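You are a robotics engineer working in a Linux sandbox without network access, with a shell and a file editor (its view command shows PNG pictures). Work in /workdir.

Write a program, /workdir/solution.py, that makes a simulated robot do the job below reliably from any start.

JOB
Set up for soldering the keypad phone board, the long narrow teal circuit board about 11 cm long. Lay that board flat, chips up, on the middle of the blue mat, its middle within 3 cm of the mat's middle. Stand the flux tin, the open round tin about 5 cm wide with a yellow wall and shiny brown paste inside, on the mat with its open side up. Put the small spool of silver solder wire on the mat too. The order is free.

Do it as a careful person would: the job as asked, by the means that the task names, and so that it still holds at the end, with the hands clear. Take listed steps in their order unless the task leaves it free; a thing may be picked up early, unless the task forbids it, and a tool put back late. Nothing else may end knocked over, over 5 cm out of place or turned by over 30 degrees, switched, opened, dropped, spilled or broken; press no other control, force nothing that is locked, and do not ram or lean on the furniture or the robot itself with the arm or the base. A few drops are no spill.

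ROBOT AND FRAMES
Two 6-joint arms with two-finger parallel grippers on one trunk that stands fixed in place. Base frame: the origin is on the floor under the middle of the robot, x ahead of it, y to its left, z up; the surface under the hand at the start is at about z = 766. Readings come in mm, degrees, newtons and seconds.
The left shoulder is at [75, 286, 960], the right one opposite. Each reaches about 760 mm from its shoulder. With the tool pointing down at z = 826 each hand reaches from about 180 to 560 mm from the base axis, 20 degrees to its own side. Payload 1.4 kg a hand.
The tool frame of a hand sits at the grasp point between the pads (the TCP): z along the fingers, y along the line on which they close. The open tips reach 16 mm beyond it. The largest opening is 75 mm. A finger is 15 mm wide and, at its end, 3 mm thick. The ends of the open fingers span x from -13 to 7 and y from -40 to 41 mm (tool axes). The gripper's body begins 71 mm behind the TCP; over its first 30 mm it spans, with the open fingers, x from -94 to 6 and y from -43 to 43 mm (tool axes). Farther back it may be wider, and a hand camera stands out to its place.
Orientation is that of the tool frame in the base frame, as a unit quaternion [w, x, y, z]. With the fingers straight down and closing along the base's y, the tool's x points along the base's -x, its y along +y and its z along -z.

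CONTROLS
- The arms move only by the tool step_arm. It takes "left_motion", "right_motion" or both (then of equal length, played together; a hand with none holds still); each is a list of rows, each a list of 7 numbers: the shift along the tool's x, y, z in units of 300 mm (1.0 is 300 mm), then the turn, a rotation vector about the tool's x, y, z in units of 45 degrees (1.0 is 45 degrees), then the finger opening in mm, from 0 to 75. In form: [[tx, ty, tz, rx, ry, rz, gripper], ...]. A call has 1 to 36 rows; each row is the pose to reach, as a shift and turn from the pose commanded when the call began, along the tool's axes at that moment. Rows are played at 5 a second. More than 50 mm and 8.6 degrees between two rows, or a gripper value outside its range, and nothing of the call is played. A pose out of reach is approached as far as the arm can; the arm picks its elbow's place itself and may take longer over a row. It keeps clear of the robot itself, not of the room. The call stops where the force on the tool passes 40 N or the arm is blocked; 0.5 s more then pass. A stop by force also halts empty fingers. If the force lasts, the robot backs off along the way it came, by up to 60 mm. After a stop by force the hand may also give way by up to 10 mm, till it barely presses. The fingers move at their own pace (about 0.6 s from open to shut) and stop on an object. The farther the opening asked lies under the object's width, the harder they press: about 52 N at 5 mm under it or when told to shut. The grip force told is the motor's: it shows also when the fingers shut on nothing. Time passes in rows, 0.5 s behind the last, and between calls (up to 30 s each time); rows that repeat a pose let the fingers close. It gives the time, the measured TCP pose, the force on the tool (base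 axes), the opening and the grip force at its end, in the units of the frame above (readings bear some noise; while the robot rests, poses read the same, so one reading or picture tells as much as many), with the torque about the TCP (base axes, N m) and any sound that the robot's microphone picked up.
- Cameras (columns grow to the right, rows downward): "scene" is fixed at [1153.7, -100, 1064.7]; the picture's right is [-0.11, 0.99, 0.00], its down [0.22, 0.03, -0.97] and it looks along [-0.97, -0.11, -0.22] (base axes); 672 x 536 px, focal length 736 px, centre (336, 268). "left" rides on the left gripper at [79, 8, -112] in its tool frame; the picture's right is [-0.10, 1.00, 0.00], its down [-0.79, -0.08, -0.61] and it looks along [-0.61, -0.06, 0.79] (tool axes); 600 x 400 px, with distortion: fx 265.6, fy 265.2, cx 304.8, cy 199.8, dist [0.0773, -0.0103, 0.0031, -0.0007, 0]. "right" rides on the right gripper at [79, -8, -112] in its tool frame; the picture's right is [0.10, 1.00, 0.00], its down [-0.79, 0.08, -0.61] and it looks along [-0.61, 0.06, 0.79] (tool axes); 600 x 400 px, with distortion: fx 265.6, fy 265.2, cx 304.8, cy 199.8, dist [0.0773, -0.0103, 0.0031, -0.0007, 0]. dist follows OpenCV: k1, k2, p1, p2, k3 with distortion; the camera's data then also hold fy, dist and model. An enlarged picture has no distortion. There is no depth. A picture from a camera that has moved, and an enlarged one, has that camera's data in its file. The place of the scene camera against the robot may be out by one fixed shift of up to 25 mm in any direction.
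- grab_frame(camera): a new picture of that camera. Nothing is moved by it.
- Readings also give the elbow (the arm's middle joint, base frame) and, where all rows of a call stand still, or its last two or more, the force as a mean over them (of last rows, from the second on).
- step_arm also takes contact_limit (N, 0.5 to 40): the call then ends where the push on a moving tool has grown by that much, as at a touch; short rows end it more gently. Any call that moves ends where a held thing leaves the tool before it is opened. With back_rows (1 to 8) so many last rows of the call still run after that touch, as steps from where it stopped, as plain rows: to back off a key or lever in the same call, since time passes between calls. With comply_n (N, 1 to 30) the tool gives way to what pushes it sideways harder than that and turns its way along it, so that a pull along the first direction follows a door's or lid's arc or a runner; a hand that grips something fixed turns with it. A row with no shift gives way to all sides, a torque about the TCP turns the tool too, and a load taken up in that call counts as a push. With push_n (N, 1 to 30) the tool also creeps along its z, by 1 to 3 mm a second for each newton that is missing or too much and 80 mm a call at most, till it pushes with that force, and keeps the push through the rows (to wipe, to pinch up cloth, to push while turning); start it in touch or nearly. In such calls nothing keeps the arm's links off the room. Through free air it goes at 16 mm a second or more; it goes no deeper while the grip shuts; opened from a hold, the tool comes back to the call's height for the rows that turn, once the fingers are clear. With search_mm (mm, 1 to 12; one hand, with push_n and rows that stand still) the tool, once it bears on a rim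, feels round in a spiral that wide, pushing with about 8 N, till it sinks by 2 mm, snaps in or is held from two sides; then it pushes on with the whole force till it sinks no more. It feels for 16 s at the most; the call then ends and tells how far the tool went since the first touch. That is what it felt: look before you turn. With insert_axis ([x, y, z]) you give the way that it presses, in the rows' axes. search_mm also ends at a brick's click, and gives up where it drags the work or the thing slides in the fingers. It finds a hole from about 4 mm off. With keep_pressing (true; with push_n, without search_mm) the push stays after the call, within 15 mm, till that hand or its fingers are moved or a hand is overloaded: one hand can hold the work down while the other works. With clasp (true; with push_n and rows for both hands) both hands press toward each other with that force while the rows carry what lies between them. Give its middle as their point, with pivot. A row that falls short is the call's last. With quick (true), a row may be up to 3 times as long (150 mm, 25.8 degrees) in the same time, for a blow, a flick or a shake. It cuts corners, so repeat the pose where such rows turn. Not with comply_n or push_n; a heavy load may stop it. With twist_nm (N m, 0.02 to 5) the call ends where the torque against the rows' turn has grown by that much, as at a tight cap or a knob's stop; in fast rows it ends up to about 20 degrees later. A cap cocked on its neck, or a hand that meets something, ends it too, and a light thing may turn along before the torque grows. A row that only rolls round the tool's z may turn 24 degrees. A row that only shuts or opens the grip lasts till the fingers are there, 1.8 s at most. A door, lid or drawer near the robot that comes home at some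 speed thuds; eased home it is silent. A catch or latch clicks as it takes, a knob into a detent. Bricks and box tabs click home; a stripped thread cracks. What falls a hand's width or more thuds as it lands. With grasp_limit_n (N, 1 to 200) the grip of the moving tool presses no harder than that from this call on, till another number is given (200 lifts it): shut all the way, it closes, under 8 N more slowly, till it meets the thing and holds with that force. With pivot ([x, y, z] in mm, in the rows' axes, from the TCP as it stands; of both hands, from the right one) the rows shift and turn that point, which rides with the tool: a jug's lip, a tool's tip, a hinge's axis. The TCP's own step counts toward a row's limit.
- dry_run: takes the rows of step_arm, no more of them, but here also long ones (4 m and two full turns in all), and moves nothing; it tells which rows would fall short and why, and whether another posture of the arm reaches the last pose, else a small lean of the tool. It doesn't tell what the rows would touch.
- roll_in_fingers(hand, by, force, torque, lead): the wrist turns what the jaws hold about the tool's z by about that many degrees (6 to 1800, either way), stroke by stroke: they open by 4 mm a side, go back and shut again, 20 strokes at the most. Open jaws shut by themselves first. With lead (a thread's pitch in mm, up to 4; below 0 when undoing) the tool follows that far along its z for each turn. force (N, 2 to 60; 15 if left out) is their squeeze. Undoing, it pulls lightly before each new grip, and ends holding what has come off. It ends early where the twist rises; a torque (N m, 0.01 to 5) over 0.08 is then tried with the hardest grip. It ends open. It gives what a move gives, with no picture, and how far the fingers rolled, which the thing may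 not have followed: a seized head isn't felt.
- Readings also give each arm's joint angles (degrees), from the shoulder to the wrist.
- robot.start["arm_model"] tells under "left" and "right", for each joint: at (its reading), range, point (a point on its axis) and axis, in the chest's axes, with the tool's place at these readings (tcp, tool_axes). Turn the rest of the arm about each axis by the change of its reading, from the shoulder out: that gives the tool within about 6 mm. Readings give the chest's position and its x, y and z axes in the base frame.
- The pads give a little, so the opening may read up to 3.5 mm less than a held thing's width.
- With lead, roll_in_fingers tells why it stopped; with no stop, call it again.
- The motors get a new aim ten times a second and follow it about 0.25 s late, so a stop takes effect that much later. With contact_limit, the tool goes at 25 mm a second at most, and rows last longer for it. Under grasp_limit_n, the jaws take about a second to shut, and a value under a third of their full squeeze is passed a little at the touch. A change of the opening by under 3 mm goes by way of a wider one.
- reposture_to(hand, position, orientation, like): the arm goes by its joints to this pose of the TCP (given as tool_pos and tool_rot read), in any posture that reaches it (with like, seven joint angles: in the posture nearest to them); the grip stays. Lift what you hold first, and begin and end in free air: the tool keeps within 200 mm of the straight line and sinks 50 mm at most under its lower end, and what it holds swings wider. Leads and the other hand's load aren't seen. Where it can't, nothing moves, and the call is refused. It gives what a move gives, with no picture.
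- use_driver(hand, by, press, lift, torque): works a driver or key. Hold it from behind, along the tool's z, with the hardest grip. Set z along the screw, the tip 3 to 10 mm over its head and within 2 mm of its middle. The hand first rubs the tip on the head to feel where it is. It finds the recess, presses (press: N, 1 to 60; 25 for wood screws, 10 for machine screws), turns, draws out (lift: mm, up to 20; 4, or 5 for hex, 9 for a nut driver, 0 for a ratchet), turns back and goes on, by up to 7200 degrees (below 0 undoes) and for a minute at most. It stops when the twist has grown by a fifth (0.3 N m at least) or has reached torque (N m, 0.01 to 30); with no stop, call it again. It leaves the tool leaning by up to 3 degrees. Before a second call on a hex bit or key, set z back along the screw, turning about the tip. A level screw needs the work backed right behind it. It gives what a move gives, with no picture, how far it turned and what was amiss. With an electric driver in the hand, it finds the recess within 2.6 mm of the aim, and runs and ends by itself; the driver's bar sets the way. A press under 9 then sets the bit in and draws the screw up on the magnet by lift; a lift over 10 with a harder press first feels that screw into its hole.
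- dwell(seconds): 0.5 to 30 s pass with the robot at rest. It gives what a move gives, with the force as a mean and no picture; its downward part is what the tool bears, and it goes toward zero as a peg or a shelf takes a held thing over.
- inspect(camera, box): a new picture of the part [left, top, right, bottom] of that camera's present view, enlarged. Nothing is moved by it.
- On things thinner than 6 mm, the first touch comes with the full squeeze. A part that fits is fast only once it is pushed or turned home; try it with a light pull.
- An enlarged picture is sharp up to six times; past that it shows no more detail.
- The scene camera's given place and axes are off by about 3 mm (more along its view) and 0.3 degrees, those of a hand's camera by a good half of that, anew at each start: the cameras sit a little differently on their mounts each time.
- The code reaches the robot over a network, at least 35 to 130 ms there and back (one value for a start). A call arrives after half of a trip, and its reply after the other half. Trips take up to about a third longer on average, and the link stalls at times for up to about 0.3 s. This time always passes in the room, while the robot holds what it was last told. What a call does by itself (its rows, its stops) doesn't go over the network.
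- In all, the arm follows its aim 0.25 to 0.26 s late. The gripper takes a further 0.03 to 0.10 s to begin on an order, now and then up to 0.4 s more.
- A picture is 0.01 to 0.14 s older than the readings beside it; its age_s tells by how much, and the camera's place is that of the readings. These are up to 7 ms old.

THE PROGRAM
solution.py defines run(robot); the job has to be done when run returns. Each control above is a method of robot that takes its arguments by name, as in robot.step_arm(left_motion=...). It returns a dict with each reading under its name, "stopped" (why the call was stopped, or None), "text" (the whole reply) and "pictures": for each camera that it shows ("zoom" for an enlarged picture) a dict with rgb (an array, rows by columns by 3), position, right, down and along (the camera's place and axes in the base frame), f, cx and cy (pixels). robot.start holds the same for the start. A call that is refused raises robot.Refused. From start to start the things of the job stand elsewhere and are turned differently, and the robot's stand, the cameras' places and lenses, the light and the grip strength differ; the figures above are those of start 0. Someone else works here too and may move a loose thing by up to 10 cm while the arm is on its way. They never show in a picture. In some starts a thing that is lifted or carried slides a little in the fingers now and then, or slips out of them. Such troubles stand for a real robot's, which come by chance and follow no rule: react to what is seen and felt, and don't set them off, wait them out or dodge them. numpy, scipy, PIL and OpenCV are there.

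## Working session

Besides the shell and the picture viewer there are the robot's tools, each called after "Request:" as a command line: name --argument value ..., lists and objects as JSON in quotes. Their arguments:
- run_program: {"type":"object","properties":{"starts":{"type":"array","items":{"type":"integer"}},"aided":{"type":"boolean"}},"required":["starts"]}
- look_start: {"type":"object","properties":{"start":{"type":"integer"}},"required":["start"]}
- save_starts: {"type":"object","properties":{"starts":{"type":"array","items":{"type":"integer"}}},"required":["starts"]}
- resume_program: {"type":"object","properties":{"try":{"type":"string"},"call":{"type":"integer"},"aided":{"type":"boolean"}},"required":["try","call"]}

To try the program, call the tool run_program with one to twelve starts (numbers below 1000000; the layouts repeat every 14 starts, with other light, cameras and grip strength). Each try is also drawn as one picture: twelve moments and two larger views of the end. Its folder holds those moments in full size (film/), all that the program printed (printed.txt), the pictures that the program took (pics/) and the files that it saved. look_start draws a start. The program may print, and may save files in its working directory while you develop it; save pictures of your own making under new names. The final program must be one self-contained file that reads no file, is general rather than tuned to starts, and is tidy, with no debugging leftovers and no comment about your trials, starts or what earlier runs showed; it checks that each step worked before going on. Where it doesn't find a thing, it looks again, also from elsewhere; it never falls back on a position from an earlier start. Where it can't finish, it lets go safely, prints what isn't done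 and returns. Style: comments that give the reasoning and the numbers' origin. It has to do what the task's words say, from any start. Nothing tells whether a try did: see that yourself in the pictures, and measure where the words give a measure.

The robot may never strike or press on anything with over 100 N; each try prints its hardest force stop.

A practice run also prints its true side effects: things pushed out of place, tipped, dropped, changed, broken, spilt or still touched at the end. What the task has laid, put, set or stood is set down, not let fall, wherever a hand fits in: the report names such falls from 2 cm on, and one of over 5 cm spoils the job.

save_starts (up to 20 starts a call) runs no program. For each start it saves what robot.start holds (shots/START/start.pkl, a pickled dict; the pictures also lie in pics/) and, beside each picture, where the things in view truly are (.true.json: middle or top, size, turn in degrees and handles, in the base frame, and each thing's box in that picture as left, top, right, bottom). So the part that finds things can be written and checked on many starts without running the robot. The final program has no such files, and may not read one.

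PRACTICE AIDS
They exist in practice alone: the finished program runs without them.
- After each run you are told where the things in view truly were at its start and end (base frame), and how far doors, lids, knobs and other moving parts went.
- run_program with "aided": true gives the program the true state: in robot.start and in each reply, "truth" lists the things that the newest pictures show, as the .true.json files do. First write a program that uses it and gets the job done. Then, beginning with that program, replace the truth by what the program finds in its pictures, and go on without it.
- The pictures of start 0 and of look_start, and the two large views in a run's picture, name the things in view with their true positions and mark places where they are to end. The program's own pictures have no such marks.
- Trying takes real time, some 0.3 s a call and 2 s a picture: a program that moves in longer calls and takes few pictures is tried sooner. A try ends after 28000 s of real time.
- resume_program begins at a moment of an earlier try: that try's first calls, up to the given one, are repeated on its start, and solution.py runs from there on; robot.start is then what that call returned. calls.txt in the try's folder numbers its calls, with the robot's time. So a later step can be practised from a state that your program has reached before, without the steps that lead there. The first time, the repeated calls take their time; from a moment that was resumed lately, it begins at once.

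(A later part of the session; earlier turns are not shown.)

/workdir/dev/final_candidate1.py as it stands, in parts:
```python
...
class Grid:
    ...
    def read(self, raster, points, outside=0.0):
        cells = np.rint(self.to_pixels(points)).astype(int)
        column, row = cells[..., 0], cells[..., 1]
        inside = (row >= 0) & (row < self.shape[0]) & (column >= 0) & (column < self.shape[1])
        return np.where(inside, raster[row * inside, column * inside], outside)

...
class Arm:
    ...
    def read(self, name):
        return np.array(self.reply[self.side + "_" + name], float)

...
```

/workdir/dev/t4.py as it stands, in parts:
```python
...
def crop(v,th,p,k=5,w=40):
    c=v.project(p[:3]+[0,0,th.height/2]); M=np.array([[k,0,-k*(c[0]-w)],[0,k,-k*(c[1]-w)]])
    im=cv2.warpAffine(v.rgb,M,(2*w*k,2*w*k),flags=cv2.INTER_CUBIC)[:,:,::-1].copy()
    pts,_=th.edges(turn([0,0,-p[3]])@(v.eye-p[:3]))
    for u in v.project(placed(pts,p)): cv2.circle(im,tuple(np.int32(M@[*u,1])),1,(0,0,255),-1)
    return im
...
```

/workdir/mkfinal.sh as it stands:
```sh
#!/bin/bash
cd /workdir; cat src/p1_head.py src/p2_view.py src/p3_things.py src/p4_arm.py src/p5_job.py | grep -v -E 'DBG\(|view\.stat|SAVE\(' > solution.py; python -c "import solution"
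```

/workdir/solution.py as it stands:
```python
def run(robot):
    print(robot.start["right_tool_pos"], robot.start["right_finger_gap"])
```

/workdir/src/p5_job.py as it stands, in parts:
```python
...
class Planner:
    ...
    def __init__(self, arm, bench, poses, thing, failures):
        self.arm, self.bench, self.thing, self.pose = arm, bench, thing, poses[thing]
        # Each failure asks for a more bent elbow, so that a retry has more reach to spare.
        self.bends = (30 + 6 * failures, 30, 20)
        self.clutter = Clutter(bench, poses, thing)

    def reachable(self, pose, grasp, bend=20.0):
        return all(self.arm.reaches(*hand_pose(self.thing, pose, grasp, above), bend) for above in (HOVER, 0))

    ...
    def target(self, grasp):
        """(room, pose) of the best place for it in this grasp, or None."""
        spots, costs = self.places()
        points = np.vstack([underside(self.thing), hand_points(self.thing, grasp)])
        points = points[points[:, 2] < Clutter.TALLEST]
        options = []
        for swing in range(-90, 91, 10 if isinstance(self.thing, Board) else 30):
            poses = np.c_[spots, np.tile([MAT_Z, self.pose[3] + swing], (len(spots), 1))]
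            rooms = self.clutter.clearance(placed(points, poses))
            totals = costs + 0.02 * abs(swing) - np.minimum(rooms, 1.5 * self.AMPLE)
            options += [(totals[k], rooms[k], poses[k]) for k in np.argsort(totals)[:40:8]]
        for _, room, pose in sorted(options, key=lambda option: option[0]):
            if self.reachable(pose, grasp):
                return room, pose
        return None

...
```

View /workdir/dev/knock2.png

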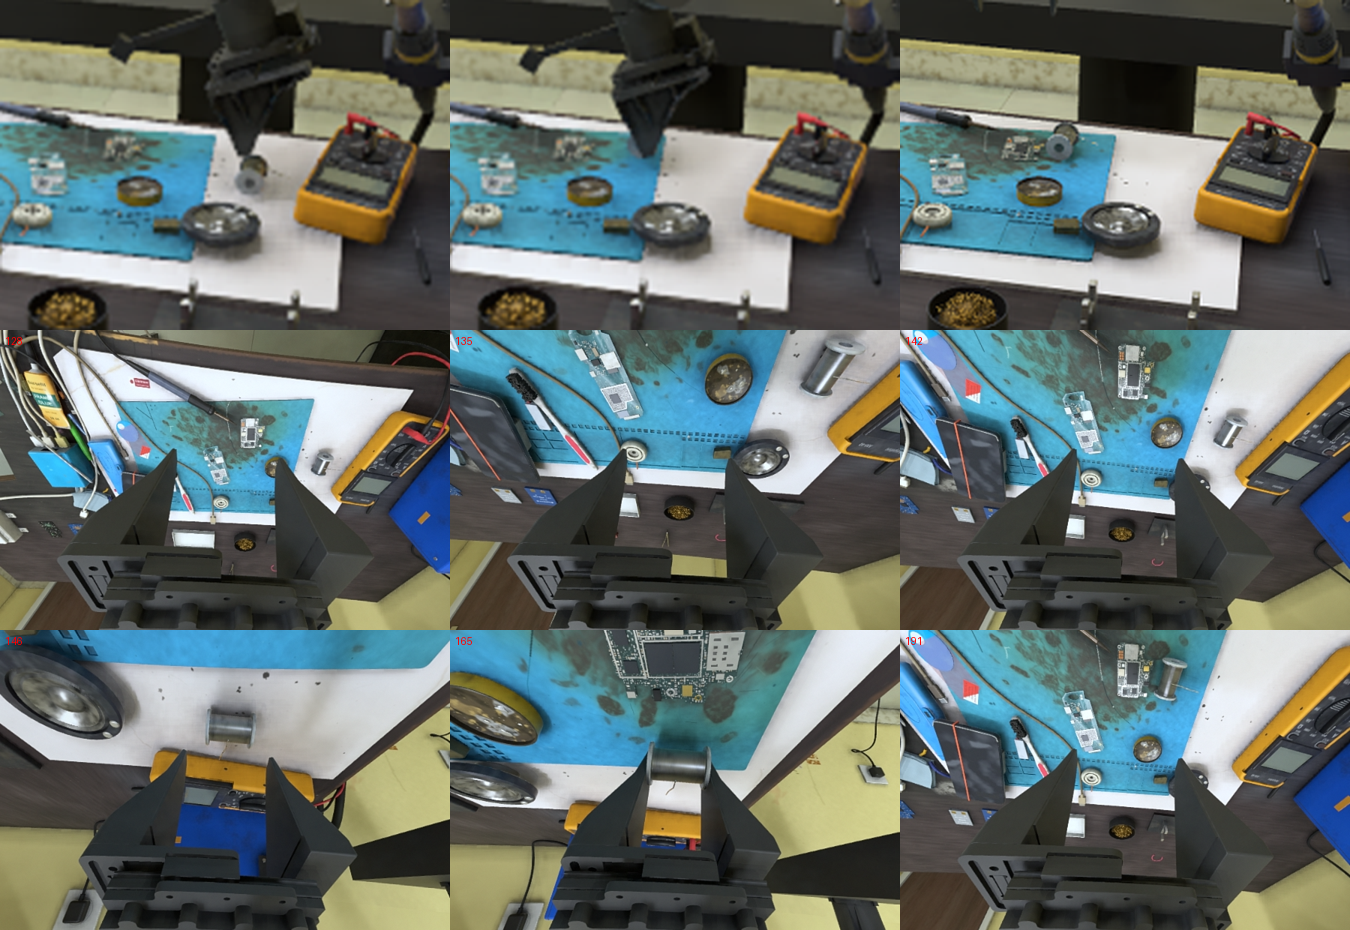

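```bash
cd /workdir; python - <<'E'
p='src/p5_job.py'; s=open(p).read()
a='''        # Each failure asks for a more bent elbow, so that a retry has more reach to spare.
        self.bends = (30 + 6 * failures, 30, 20)
'''
b='''        # The least bend of the elbow, the best first. Under 30 degrees the arm steers badly, and
        # the close look may move the aim 8 mm outward, which straightens it by 8 degrees.
        # Each failure asks for more, so that a retry has more reach to spare.
        self.bends = (38 + 4 * failures, 30, 20)
'''
assert a in s; s=s.replace(a,b)
a="def reachable(self, pose, grasp, bend=20.0):"; assert a in s; s=s.replace(a,"def reachable(self, pose, grasp, bend):")
a='''        for _, room, pose in sorted(options, key=lambda option: option[0]):
            if self.reachable(pose, grasp):
                return room, pose
'''
b='''        options.sort(key=lambda option: option[0])
        for bend, (_, room, pose) in product(self.bends[1:], options):
            if self.reachable(pose, grasp, bend):
                return room, pose
'''
assert a in s; s=s.replace(a,b)
open(p,'w').write(s)
E
./mkfinal.sh; diff dev/final_candidate1.py solution.py; md5sum solution.py; cp solution.py dev/final_candidate2.py; python -c "
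for k in range(14): print(21000+14*50*k+k, end=' ')"
```

```text
930,931c930,933
<         # Each failure asks for a more bent elbow, so that a retry has more reach to spare.
<         self.bends = (30 + 6 * failures, 30, 20)
---
>         # The least bend of the elbow, the best first. Under 30 degrees the arm steers badly, and
>         # the close look may move the aim 8 mm outward, which straightens it by 8 degrees.
>         # Each failure asks for more, so that a retry has more reach to spare.
>         self.bends = (38 + 4 * failures, 30, 20)
934c936
<     def reachable(self, pose, grasp, bend=20.0):
---
>     def reachable(self, pose, grasp, bend):
987,988c989,991
<         for _, room, pose in sorted(options, key=lambda option: option[0]):
<             if self.reachable(pose, grasp):
---
>         options.sort(key=lambda option: option[0])
>         for bend, (_, room, pose) in product(self.bends[1:], options):
>             if self.reachable(pose, grasp, bend):
6162547bb45d5f8887399a9471197a2d  solution.py
21000 21701 22402 23103 23804 24505 25206 25907 26608 27309 28010 28711 29412 30113 
```

Request:
run_program --starts '[21000,21701,22402,23103,23804,24505,25206]'

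```text
start 21000: the program ran to its end; ended at 250 s after 125 calls; force stops 0; side effects: none; picture: runs/021_start21000/film.png
truly, at the start (base frame, mm): keypad phone board middle [451.0, -78.0, 771.0], turned -90.0 degrees; soldering mat middle [464.0, -178.0, 768.0], turned -83.0 degrees; flux tin middle [354.0, 17.0, 772.0], turned -162.0 degrees; solder spool middle [419.0, 43.0, 781.0], turned -90.0 degrees; hot air wand middle [332.0, 181.0, 902.0], turned -96.0 degrees; red test plug middle [330.0, 132.0, 811.0], turned -99.0 degrees; black test plug middle [321.0, 142.0, 805.0], turned -99.0 degrees; meter range dial middle [374.0, 143.0, 802.0], turned to -0.0 degrees (shut -120.0, open 120.0); meter max button middle [408.0, 112.0, 802.0], slid to -0.0 (shut 0.0, open 2.0); soldering iron middle [317.0, -237.0, 776.0], turned -23.0 degrees; iron temperature knob middle [301.0, 262.0, 849.0], turned to 0.0 degrees (shut -120.0, open 120.0); meter hold button middle [416.0, 163.0, 798.0], slid to -0.0 (shut 0.0, open 2.0); multimeter middle [407.0, 136.0, 781.0], turned -99.0 degrees; sim holder middle [350.0, -126.0, 772.0], turned -83.0 degrees; shield can middle [374.0, -134.0, 772.0], turned -83.0 degrees; phone main board middle [372.0, -117.0, 771.0], turned -83.0 degrees
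truly, at the end (base frame, mm): keypad phone board middle [454.0, -164.0, 771.0], turned -80.0 degrees; soldering mat middle [464.0, -178.0, 768.0], turned -83.0 degrees; flux tin middle [437.0, -58.0, 776.0], turned -163.0 degrees; solder spool middle [366.0, -44.0, 779.0], turned -90.0 degrees; shield can middle [374.0, -134.0, 772.0], turned -83.0 degrees; phone main board middle [372.0, -117.0, 771.0], turned -83.0 degrees; sim holder middle [350.0, -126.0, 772.0], turned -83.0 degrees; air flow knob middle [298.0, 312.0, 849.0], turned to -120.0 degrees (shut -120.0, open 120.0); iron temperature knob middle [301.0, 262.0, 849.0], turned to 0.0 degrees (shut -120.0, open 120.0); soldering iron middle [316.0, -237.0, 776.0], turned -23.0 degrees; hot air wand middle [332.0, 181.0, 902.0], turned -96.0 degrees; hot air switch middle [301.0, 305.0, 801.0], slid to -0.0 (shut 0.0, open 12.0); desoldering braid reel middle [567.0, -162.0, 775.0], turned -90.0 degrees; iron switch middle [304.0, 261.0, 801.0], slid to -0.0 (shut 0.0, open 12.0); brass heat sink middle [540.0, -34.0, 774.0], turned -90.0 degrees; cleaning toothbrush middle [535.0, -254.0, 777.0], turned -73.0 degrees
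truly, parts that move: meter range dial turns from -120 (shut) to 120 (open) degrees: -0 at the start, -0 to -0 on the way, -0 at the end; meter max button slides from 0 (shut) to 2 (open) mm: -0 at the start, -0 to -0 on the way, -0 at the end; iron temperature knob turns from -120 (shut) to 120 (open) degrees: 0 at the start, 0 to 0 on the way, 0 at the end; meter hold button slides from 0 (shut) to 2 (open) mm: -0 at the start, -0 to -0 on the way, -0 at the end; air flow knob turns from -120 (shut) to 120 (open) degrees: -120 at the start, -120 to -120 on the way, -120 at the end; hot air switch slides from 0 (shut) to 12 (open) mm: -0 at the start, -0 to -0 on the way, -0 at the end; iron switch slides from 0 (shut) to 12 (open) mm: -0 at the start, -0 to -0 on the way, -0 at the end; uv torch button slides from 0 (shut) to 2 (open) mm: -0 at the start, -0 to -0 on the way, -0 at the end
The keypad phone board has to be tried again: stopped in row 6 (right hand): the held thing left the tool.
Done: the board lies on the mat's middle; the tin and the spool are on the mat.

start 21701: the program ran to its end; ended at 284 s after 142 calls; force stops 0; side effects: none; picture: runs/021_start21701/film.png
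truly, at the start (base frame, mm): keypad phone board middle [451.0, -28.0, 771.0], turned -90.0 degrees; soldering mat middle [464.0, -128.0, 768.0], turned -83.0 degrees; flux tin middle [335.0, 54.0, 772.0], turned 128.0 degrees; solder spool middle [419.0, 93.0, 781.0], turned -90.0 degrees; hot air wand middle [332.0, 231.0, 902.0], turned -96.0 degrees; red test plug middle [331.0, 182.0, 811.0], turned -99.0 degrees; black test plug middle [321.0, 192.0, 805.0], turned -99.0 degrees; meter range dial middle [374.0, 193.0, 802.0], turned to -0.0 degrees (shut -120.0, open 120.0); meter max button middle [408.0, 162.0, 802.0], slid to -0.0 (shut 0.0, open 2.0); multimeter middle [407.0, 186.0, 781.0], turned -99.0 degrees; meter hold button middle [416.0, 213.0, 798.0], slid to -0.0 (shut 0.0, open 2.0); iron temperature knob middle [301.0, 312.0, 849.0], turned to 0.0 degrees (shut -120.0, open 120.0); soldering iron middle [317.0, -187.0, 776.0], turned -23.0 degrees; iron switch middle [304.0, 311.0, 801.0], slid to -0.0 (shut 0.0, open 12.0); sim holder middle [350.0, -76.0, 772.0], turned -83.0 degrees; phone main board middle [372.0, -67.0, 771.0], turned -83.0 degrees
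truly, at the end (base frame, mm): keypad phone board middle [453.0, -126.0, 771.0], turned -80.0 degrees; soldering mat middle [464.0, -128.0, 768.0], turned -83.0 degrees; flux tin middle [358.0, -16.0, 776.0], turned 128.0 degrees; solder spool middle [451.0, 2.0, 784.0], turned -91.0 degrees; shield can middle [374.0, -84.0, 772.0], turned -83.0 degrees; phone main board middle [372.0, -67.0, 771.0], turned -83.0 degrees; sim holder middle [350.0, -76.0, 772.0], turned -83.0 degrees; hot air wand middle [332.0, 231.0, 902.0], turned -96.0 degrees; iron temperature knob middle [301.0, 312.0, 849.0], turned to 0.0 degrees (shut -120.0, open 120.0); soldering iron middle [316.0, -187.0, 776.0], turned -23.0 degrees; desoldering braid reel middle [567.0, -112.0, 775.0], turned -90.0 degrees; iron switch middle [304.0, 311.0, 801.0], slid to -0.0 (shut 0.0, open 12.0); hot air switch middle [301.0, 355.0, 801.0], slid to -0.0 (shut 0.0, open 12.0); brass heat sink middle [540.0, 16.0, 774.0], turned -90.0 degrees; dirty usb cable middle [404.0, -267.0, 771.0]; cleaning toothbrush middle [535.0, -204.0, 777.0], turned -73.0 degrees
truly, parts that move: meter range dial turns from -120 (shut) to 120 (open) degrees: -0 at the start, -0 to -0 on the way, -0 at the end; meter max button slides from 0 (shut) to 2 (open) mm: -0 at the start, -0 to -0 on the way, -0 at the end; meter hold button slides from 0 (shut) to 2 (open) mm: -0 at the start, -0 to -0 on the way, -0 at the end; iron temperature knob turns from -120 (shut) to 120 (open) degrees: 0 at the start, 0 to 0 on the way, 0 at the end; iron switch slides from 0 (shut) to 12 (open) mm: -0 at the start, -0 to -0 on the way, -0 at the end; hot air switch slides from 0 (shut) to 12 (open) mm: -0 at the start, -0 to -0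 on the way, -0 at the end; uv torch button slides from 0 (shut) to 2 (open) mm: -0 at the start, -0 to -0 on the way, -0 at the end; air flow knob turns from -120 (shut) to 120 (open) degrees: -120 at the start, -120 to -120 on the way, -120 at the end
Done: the board lies on the mat's middle; the tin and the spool are on the mat.

start 22402: the program ran to its end; ended at 251 s after 130 calls; force stops 0; side effects: none; picture: runs/021_start22402/film.png
truly, at the start (base frame, mm): keypad phone board middle [451.0, -28.0, 771.0], turned -90.0 degrees; soldering mat middle [464.0, -128.0, 768.0], turned -83.0 degrees; flux tin middle [331.0, 69.0, 772.0], turned 167.0 degrees; solder spool middle [419.0, 93.0, 781.0], turned -90.0 degrees; sim holder middle [350.0, -76.0, 772.0], turned -83.0 degrees; shield can middle [374.0, -84.0, 772.0], turned -83.0 degrees; soldering iron middle [317.0, -187.0, 776.0], turned -23.0 degrees; phone main board middle [372.0, -67.0, 771.0], turned -83.0 degrees; hot air wand middle [332.0, 231.0, 902.0], turned -96.0 degrees; red test plug middle [331.0, 182.0, 811.0], turned -99.0 degrees; black test plug middle [321.0, 192.0, 805.0], turned -99.0 degrees; dirty usb cable middle [403.0, -267.0, 771.0]; meter range dial middle [374.0, 193.0, 802.0], turned to -0.0 degrees (shut -120.0, open 120.0); red backing film middle [415.0, -290.0, 770.0], turned -90.0 degrees; meter max button middle [408.0, 162.0, 802.0], slid to -0.0 (shut 0.0, open 2.0); round opening pick middle [395.0, -300.0, 770.0], turned -90.0 degrees
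truly, at the end (base frame, mm): keypad phone board middle [454.0, -124.0, 771.0], turned -80.0 degrees; soldering mat middle [464.0, -128.0, 768.0], turned -83.0 degrees; flux tin middle [358.0, -12.0, 776.0], turned 166.0 degrees; solder spool middle [450.0, 11.0, 779.0], turned -91.0 degrees; shield can middle [374.0, -84.0, 772.0], turned -83.0 degrees; phone main board middle [372.0, -67.0, 771.0], turned -83.0 degrees; sim holder middle [350.0, -76.0, 772.0], turned -83.0 degrees; hot air wand middle [332.0, 231.0, 902.0], turned -96.0 degrees; iron temperature knob middle [301.0, 312.0, 849.0], turned to 0.0 degrees (shut -120.0, open 120.0); air flow knob middle [298.0, 362.0, 849.0], turned to -120.0 degrees (shut -120.0, open 120.0); soldering iron middle [316.0, -187.0, 776.0], turned -23.0 degrees; hot air temperature knob middle [293.0, 412.0, 849.0], turned to -120.0 degrees (shut -120.0, open 120.0); iron switch middle [304.0, 311.0, 801.0], slid to -0.0 (shut 0.0, open 12.0); desoldering braid reel middle [567.0, -112.0, 775.0], turned -90.0 degrees; hot air switch middle [301.0, 355.0, 801.0], slid to -0.0 (shut 0.0, open 12.0); brass heat sink middle [540.0, 16.0, 774.0], turned -90.0 degrees
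truly, parts that move: meter range dial turns from -120 (shut) to 120 (open) degrees: -0 at the start, -0 to -0 on the way, -0 at the end; meter max button slides from 0 (shut) to 2 (open) mm: -0 at the start, -0 to -0 on the way, -0 at the end; iron temperature knob turns from -120 (shut) to 120 (open) degrees: 0 at the start, 0 to 0 on the way, 0 at the end; air flow knob turns from -120 (shut) to 120 (open) degrees: -120 at the start, -120 to -120 on the way, -120 at the end; hot air temperature knob turns from -120 (shut) to 120 (open) degrees: -120 at the start, -120 to -120 on the way, -120 at the end; iron switch slides from 0 (shut) to 12 (open) mm: -0 at the start, -0 to -0 on the way, -0 at the end; hot air switch slides from 0 (shut) to 12 (open) mm: -0 at the start, -0 to -0 on the way, -0 at the end; uv torch button slides from 0 (shut) to 2 (open) mm: -0 at the start, -0 to -0 on the way, -0 at the end
Done: the board lies on the mat's middle; the tin and the spool are on the mat.

start 23103: the program ran to its end; ended at 258 s after 135 calls; force stops 0; side effects: none; picture: runs/021_start23103/film.png
truly, at the start (base frame, mm): keypad phone board middle [501.0, -78.0, 771.0], turned -90.0 degrees; soldering mat middle [514.0, -178.0, 768.0], turned -83.0 degrees; flux tin middle [389.0, 26.0, 772.0], turned 112.0 degrees; solder spool middle [469.0, 43.0, 781.0], turned -90.0 degrees; hot air wand middle [382.0, 181.0, 902.0], turned -96.0 degrees; red test plug middle [380.0, 132.0, 811.0], turned -99.0 degrees; black test plug middle [371.0, 142.0, 805.0], turned -99.0 degrees; meter range dial middle [424.0, 143.0, 802.0], turned to -0.0 degrees (shut -120.0, open 120.0); meter max button middle [458.0, 112.0, 802.0],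 slid to -0.0 (shut 0.0, open 2.0); iron temperature knob middle [351.0, 262.0, 849.0], turned to 0.0 degrees (shut -120.0, open 120.0); multimeter middle [457.0, 136.0, 781.0], turned -99.0 degrees; meter hold button middle [466.0, 163.0, 798.0], slid to -0.0 (shut 0.0, open 2.0); iron switch middle [354.0, 261.0, 801.0], slid to -0.0 (shut 0.0, open 12.0); sim holder middle [400.0, -126.0, 772.0], turned -83.0 degrees; soldering iron middle [367.0, -237.0, 776.0], turned -23.0 degrees; shield can middle [424.0, -134.0, 772.0], turned -83.0 degrees
truly, at the end (base frame, mm): keypad phone board middle [507.0, -180.0, 771.0], turned -70.0 degrees; soldering mat middle [514.0, -178.0, 768.0], turned -83.0 degrees; flux tin middle [410.0, -65.0, 776.0], turned 146.0 degrees; solder spool middle [503.0, -42.0, 779.0], turned -90.0 degrees; shield can middle [424.0, -134.0, 772.0], turned -83.0 degrees; phone main board middle [422.0, -117.0, 771.0], turned -83.0 degrees; sim holder middle [400.0, -126.0, 772.0], turned -83.0 degrees; soldering iron middle [366.0, -237.0, 776.0], turned -23.0 degrees; air flow knob middle [348.0, 312.0, 849.0], turned to -120.0 degrees (shut -120.0, open 120.0); iron temperature knob middle [351.0, 262.0, 849.0], turned to 0.0 degrees (shut -120.0, open 120.0); desoldering braid reel middle [617.0, -162.0, 775.0], turned -90.0 degrees; brass heat sink middle [590.0, -34.0, 774.0], turned -90.0 degrees; cleaning toothbrush middle [585.0, -254.0, 777.0], turned -73.0 degrees; dirty usb cable middle [454.0, -317.0, 771.0]; hot air wand middle [382.0, 181.0, 902.0], turned -96.0 degrees; contact eraser middle [566.0, -277.0, 773.0], turned -90.0 degrees
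truly, parts that move: meter range dial turns from -120 (shut) to 120 (open) degrees: -0 at the start, -0 to -0 on the way, -0 at the end; meter max button slides from 0 (shut) to 2 (open) mm: -0 at the start, -0 to -0 on the way, -0 at the end; iron temperature knob turns from -120 (shut) to 120 (open) degrees: 0 at the start, 0 to 0 on the way, 0 at the end; meter hold button slides from 0 (shut) to 2 (open) mm: -0 at the start, -0 to -0 on the way, -0 at the end; iron switch slides from 0 (shut) to 12 (open) mm: -0 at the start, -0 to -0 on the way, -0 at the end; air flow knob turns from -120 (shut) to 120 (open) degrees: -120 at the start, -120 to -120 on the way, -120 at the end; hot air switch slides from 0 (shut) to 12 (open) mm: -0 at the start, -0 to -0 on the way, -0 at the end; uv torch button slides from 0 (shut) to 2 (open) mm: -0 at the start, -0 to -0 on the way, -0 at the end
Done: the board lies on the mat's middle; the tin and the spool are on the mat.

start 23804: the program ran to its end; ended at 249 s after 130 calls; force stops 0; side effects: none; picture: runs/021_start23804/film.png
truly, at the start (base frame, mm): keypad phone board middle [451.0, -28.0, 771.0], turned -90.0 degrees; soldering mat middle [464.0, -128.0, 768.0], turned -83.0 degrees; flux tin middle [351.0, 55.0, 772.0], turned 133.0 degrees; solder spool middle [419.0, 93.0, 781.0], turned -90.0 degrees; hot air wand middle [332.0, 231.0, 902.0], turned -96.0 degrees; red test plug middle [331.0, 182.0, 811.0], turned -99.0 degrees; black test plug middle [321.0, 192.0, 805.0], turned -99.0 degrees; meter range dial middle [374.0, 193.0, 802.0], turned to -0.0 degrees (shut -120.0, open 120.0); meter max button middle [408.0, 162.0, 802.0], slid to -0.0 (shut 0.0,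 open 2.0); iron temperature knob middle [301.0, 312.0, 849.0], turned to 0.0 degrees (shut -120.0, open 120.0); meter hold button middle [416.0, 213.0, 798.0], slid to -0.0 (shut 0.0, open 2.0); multimeter middle [407.0, 186.0, 781.0], turned -99.0 degrees; soldering iron middle [317.0, -187.0, 776.0], turned -23.0 degrees; iron switch middle [304.0, 311.0, 801.0], slid to -0.0 (shut 0.0, open 12.0); sim holder middle [350.0, -76.0, 772.0], turned -83.0 degrees; air flow knob middle [298.0, 362.0, 849.0], turned to -120.0 degrees (shut -120.0, open 120.0)
truly, at the end (base frame, mm): keypad phone board middle [452.0, -125.0, 771.0], turned -80.0 degrees; soldering mat middle [464.0, -128.0, 768.0], turned -83.0 degrees; flux tin middle [360.0, -14.0, 776.0], turned 132.0 degrees; solder spool middle [447.0, 10.0, 779.0], turned -90.0 degrees; shield can middle [374.0, -84.0, 772.0], turned -83.0 degrees; phone main board middle [372.0, -67.0, 771.0], turned -83.0 degrees; sim holder middle [350.0, -76.0, 772.0], turned -83.0 degrees; iron temperature knob middle [301.0, 312.0, 849.0], turned to 0.0 degrees (shut -120.0, open 120.0); hot air wand middle [332.0, 231.0, 902.0], turned -96.0 degrees; air flow knob middle [298.0, 362.0, 849.0], turned to -120.0 degrees (shut -120.0, open 120.0); soldering iron middle [317.0, -187.0, 776.0], turned -23.0 degrees; iron switch middle [304.0, 311.0, 801.0], slid to -0.0 (shut 0.0, open 12.0); hot air switch middle [301.0, 355.0, 801.0], slid to -0.0 (shut 0.0, open 12.0); desoldering braid reel middle [567.0, -112.0, 775.0], turned -90.0 degrees; brass heat sink middle [540.0, 16.0, 774.0], turned -90.0 degrees; dirty usb cable middle [403.0, -267.0, 771.0]
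truly, parts that move: meter range dial turns from -120 (shut) to 120 (open) degrees: -0 at the start, -0 to -0 on the way, -0 at the end; meter max button slides from 0 (shut) to 2 (open) mm: -0 at the start, -0 to -0 on the way, -0 at the end; iron temperature knob turns from -120 (shut) to 120 (open) degrees: 0 at the start, 0 to 0 on the way, 0 at the end; meter hold button slides from 0 (shut) to 2 (open) mm: -0 at the start, -0 to -0 on the way, -0 at the end; iron switch slides from 0 (shut) to 12 (open) mm: -0 at the start, -0 to -0 on the way, -0 at the end; air flow knob turns from -120 (shut) to 120 (open) degrees: -120 at the start, -120 to -120 on the way, -120 at the end; hot air switch slides from 0 (shut) to 12 (open) mm: -0 at the start, -0 to -0 on the way, -0 at the end; uv torch button slides from 0 (shut) to 2 (open) mm: -0 at the start, -0 to -0 on the way, -0 at the end
Done: the board lies on the mat's middle; the tin and the spool are on the mat.

start 24505: the program ran to its end; ended at 261 s after 136 calls; force stops 0; side effects: none; picture: runs/021_start24505/film.png
truly, at the start (base frame, mm): keypad phone board middle [501.0, -28.0, 771.0], turned -90.0 degrees; soldering mat middle [514.0, -128.0, 768.0], turned -83.0 degrees; flux tin middle [375.0, 81.0, 772.0], turned 171.0 degrees; solder spool middle [452.0, 92.0, 781.0], turned -173.0 degrees; hot air wand middle [382.0, 231.0, 902.0], turned -96.0 degrees; red test plug middle [381.0, 182.0, 811.0], turned -99.0 degrees; black test plug middle [371.0, 192.0, 805.0], turned -99.0 degrees; soldering iron middle [367.0, -187.0, 776.0], turned -23.0 degrees; sim holder middle [400.0, -76.0, 772.0], turned -83.0 degrees; shield can middle [424.0, -84.0, 772.0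], turned -83.0 degrees; meter range dial middle [424.0, 193.0, 802.0], turned to -0.0 degrees (shut -120.0, open 120.0); phone main board middle [422.0, -68.0, 771.0], turned -83.0 degrees; iron temperature knob middle [351.0, 312.0, 849.0], turned to 0.0 degrees (shut -120.0, open 120.0); meter max button middle [458.0, 162.0, 802.0], slid to -0.0 (shut 0.0, open 2.0); iron switch middle [354.0, 311.0, 801.0], slid to -0.0 (shut 0.0, open 12.0); meter hold button middle [466.0, 213.0, 798.0], slid to -0.0 (shut 0.0, open 2.0)
truly, at the end (base frame, mm): keypad phone board middle [506.0, -129.0, 771.0], turned -70.0 degrees; soldering mat middle [514.0, -127.0, 768.0], turned -83.0 degrees; flux tin middle [412.0, -12.0, 776.0], turned -134.0 degrees; solder spool middle [508.0, -6.0, 784.0], turned -173.0 degrees; shield can middle [424.0, -84.0, 772.0], turned -83.0 degrees; phone main board middle [422.0, -67.0, 771.0], turned -83.0 degrees; sim holder middle [401.0, -76.0, 772.0], turned -83.0 degrees; soldering iron middle [367.0, -187.0, 776.0], turned -23.0 degrees; iron temperature knob middle [351.0, 312.0, 849.0], turned to 0.0 degrees (shut -120.0, open 120.0); air flow knob middle [348.0, 362.0, 849.0], turned to -120.0 degrees (shut -120.0, open 120.0); hot air wand middle [382.0, 231.0, 902.0], turned -96.0 degrees; desoldering braid reel middle [618.0, -112.0, 775.0], turned -90.0 degrees; brass heat sink middle [590.0, 16.0, 774.0], turned -90.0 degrees; cleaning toothbrush middle [585.0, -204.0, 777.0], turned -73.0 degrees; dirty usb cable middle [454.0, -267.0, 771.0]; hot air temperature knob middle [343.0, 412.0, 849.0], turned to -120.0 degrees (shut -120.0, open 120.0)
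truly, parts that move: meter range dial turns from -120 (shut) to 120 (open) degrees: -0 at the start, -0 to -0 on the way, -0 at the end; iron temperature knob turns from -120 (shut) to 120 (open) degrees: 0 at the start, 0 to 0 on the way, 0 at the end; meter max button slides from 0 (shut) to 2 (open) mm: -0 at the start, -0 to -0 on the way, -0 at the end; iron switch slides from 0 (shut) to 12 (open) mm: -0 at the start, -0 to -0 on the way, -0 at the end; meter hold button slides from 0 (shut) to 2 (open) mm: -0 at the start, -0 to -0 on the way, -0 at the end; air flow knob turns from -120 (shut) to 120 (open) degrees: -120 at the start, -120 to -120 on the way, -120 at the end; hot air temperature knob turns from -120 (shut) to 120 (open) degrees: -120 at the start, -120 to -120 on the way, -120 at the end; hot air switch slides from 0 (shut) to 12 (open) mm: -0 at the start, -0 to -0 on the way, -0 at the end
Done: the board lies on the mat's middle; the tin and the spool are on the mat.

start 25206: the program ran to its end; ended at 246 s after 127 calls; force stops 0; side effects: none; picture: runs/021_start25206/film.png
truly, at the start (base frame, mm): keypad phone board middle [501.0, -28.0, 771.0], turned -90.0 degrees; soldering mat middle [514.0, -128.0, 768.0], turned -83.0 degrees; flux tin middle [410.0, 69.0, 772.0], turned 87.0 degrees; solder spool middle [469.0, 93.0, 781.0], turned -90.0 degrees; hot air wand middle [382.0, 231.0, 902.0], turned -96.0 degrees; red test plug middle [381.0, 182.0, 811.0], turned -99.0 degrees; black test plug middle [371.0, 192.0, 805.0], turned -99.0 degrees; meter range dial middle [424.0, 193.0, 802.0], turned to -0.0 degrees (shut -120.0, open 120.0); iron temperature knob middle [351.0, 312.0, 849.0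], turned to 0.0 degrees (shut -120.0, open 120.0); meter max button middle [458.0, 162.0, 802.0], slid to -0.0 (shut 0.0, open 2.0); multimeter middle [457.0, 186.0, 781.0], turned -99.0 degrees; meter hold button middle [466.0, 213.0, 798.0], slid to -0.0 (shut 0.0, open 2.0); soldering iron middle [367.0, -187.0, 776.0], turned -23.0 degrees; sim holder middle [400.0, -76.0, 772.0], turned -83.0 degrees; iron switch middle [354.0, 311.0, 801.0], slid to -0.0 (shut 0.0, open 12.0); air flow knob middle [348.0, 362.0, 849.0], turned to -120.0 degrees (shut -120.0, open 120.0)
truly, at the end (base frame, mm): keypad phone board middle [508.0, -131.0, 771.0], turned -70.0 degrees; soldering mat middle [514.0, -128.0, 768.0], turned -83.0 degrees; flux tin middle [425.0, -15.0, 776.0], turned 117.0 degrees; solder spool middle [508.0, 3.0, 784.0], turned -90.0 degrees; shield can middle [424.0, -84.0, 772.0], turned -83.0 degrees; phone main board middle [422.0, -67.0, 771.0], turned -83.0 degrees; sim holder middle [400.0, -76.0, 772.0], turned -83.0 degrees; soldering iron middle [366.0, -187.0, 776.0], turned -23.0 degrees; iron temperature knob middle [351.0, 312.0, 849.0], turned to 0.0 degrees (shut -120.0, open 120.0); hot air wand middle [382.0, 231.0, 902.0], turned -96.0 degrees; air flow knob middle [348.0, 362.0, 849.0], turned to -120.0 degrees (shut -120.0, open 120.0); desoldering braid reel middle [617.0, -112.0, 775.0], turned -90.0 degrees; brass heat sink middle [590.0, 16.0, 774.0], turned -90.0 degrees; cleaning toothbrush middle [585.0, -204.0, 777.0], turned -73.0 degrees; dirty usb cable middle [454.0, -267.0, 771.0]; contact eraser middle [566.0, -227.0, 773.0], turned -90.0 degrees
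truly, parts that move: meter range dial turns from -120 (shut) to 120 (open) degrees: -0 at the start, -0 to -0 on the way, -0 at the end; iron temperature knob turns from -120 (shut) to 120 (open) degrees: 0 at the start, 0 to 0 on the way, 0 at the end; meter max button slides from 0 (shut) to 2 (open) mm: -0 at the start, -0 to -0 on the way, -0 at the end; meter hold button slides from 0 (shut) to 2 (open) mm: -0 at the start, -0 to -0 on the way, -0 at the end; iron switch slides from 0 (shut) to 12 (open) mm: -0 at the start, -0 to -0 on the way, -0 at the end; air flow knob turns from -120 (shut) to 120 (open) degrees: -120 at the start, -120 to -120 on the way, -120 at the end; hot air switch slides from 0 (shut) to 12 (open) mm: -0 at the start, -0 to -0 on the way, -0 at the end; uv torch button slides from 0 (shut) to 2 (open) mm: -0 at the start, -0 to -0 on the way, -0 at the end
Done: the board lies on the mat's middle; the tin and the spool are on the mat.
```

```bash
cd /workdir; cat > dev/ends.py <<'E'
import sys, glob
from PIL import Image, ImageDraw
ds = sys.argv[2:]
W = Image.new('RGB', (4*380, 300*((len(ds)+3)//4)))
for k, d in enumerate(ds):
    f = sorted(glob.glob(d + '/pics/*_right.png'))[-1]
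    im = Image.open(f).convert('RGB').crop((170, 0, 440, 213)).resize((380, 300), Image.LANCZOS)
    ImageDraw.Draw(im).text((5, 5), d.split('start')[-1], fill='red')
    W.paste(im, (380*(k%4), 300*(k//4)))
W.save(sys.argv[1])
E
python dev/ends.py dev/ends1.png runs/021_start*
```

```text
(no output)
```

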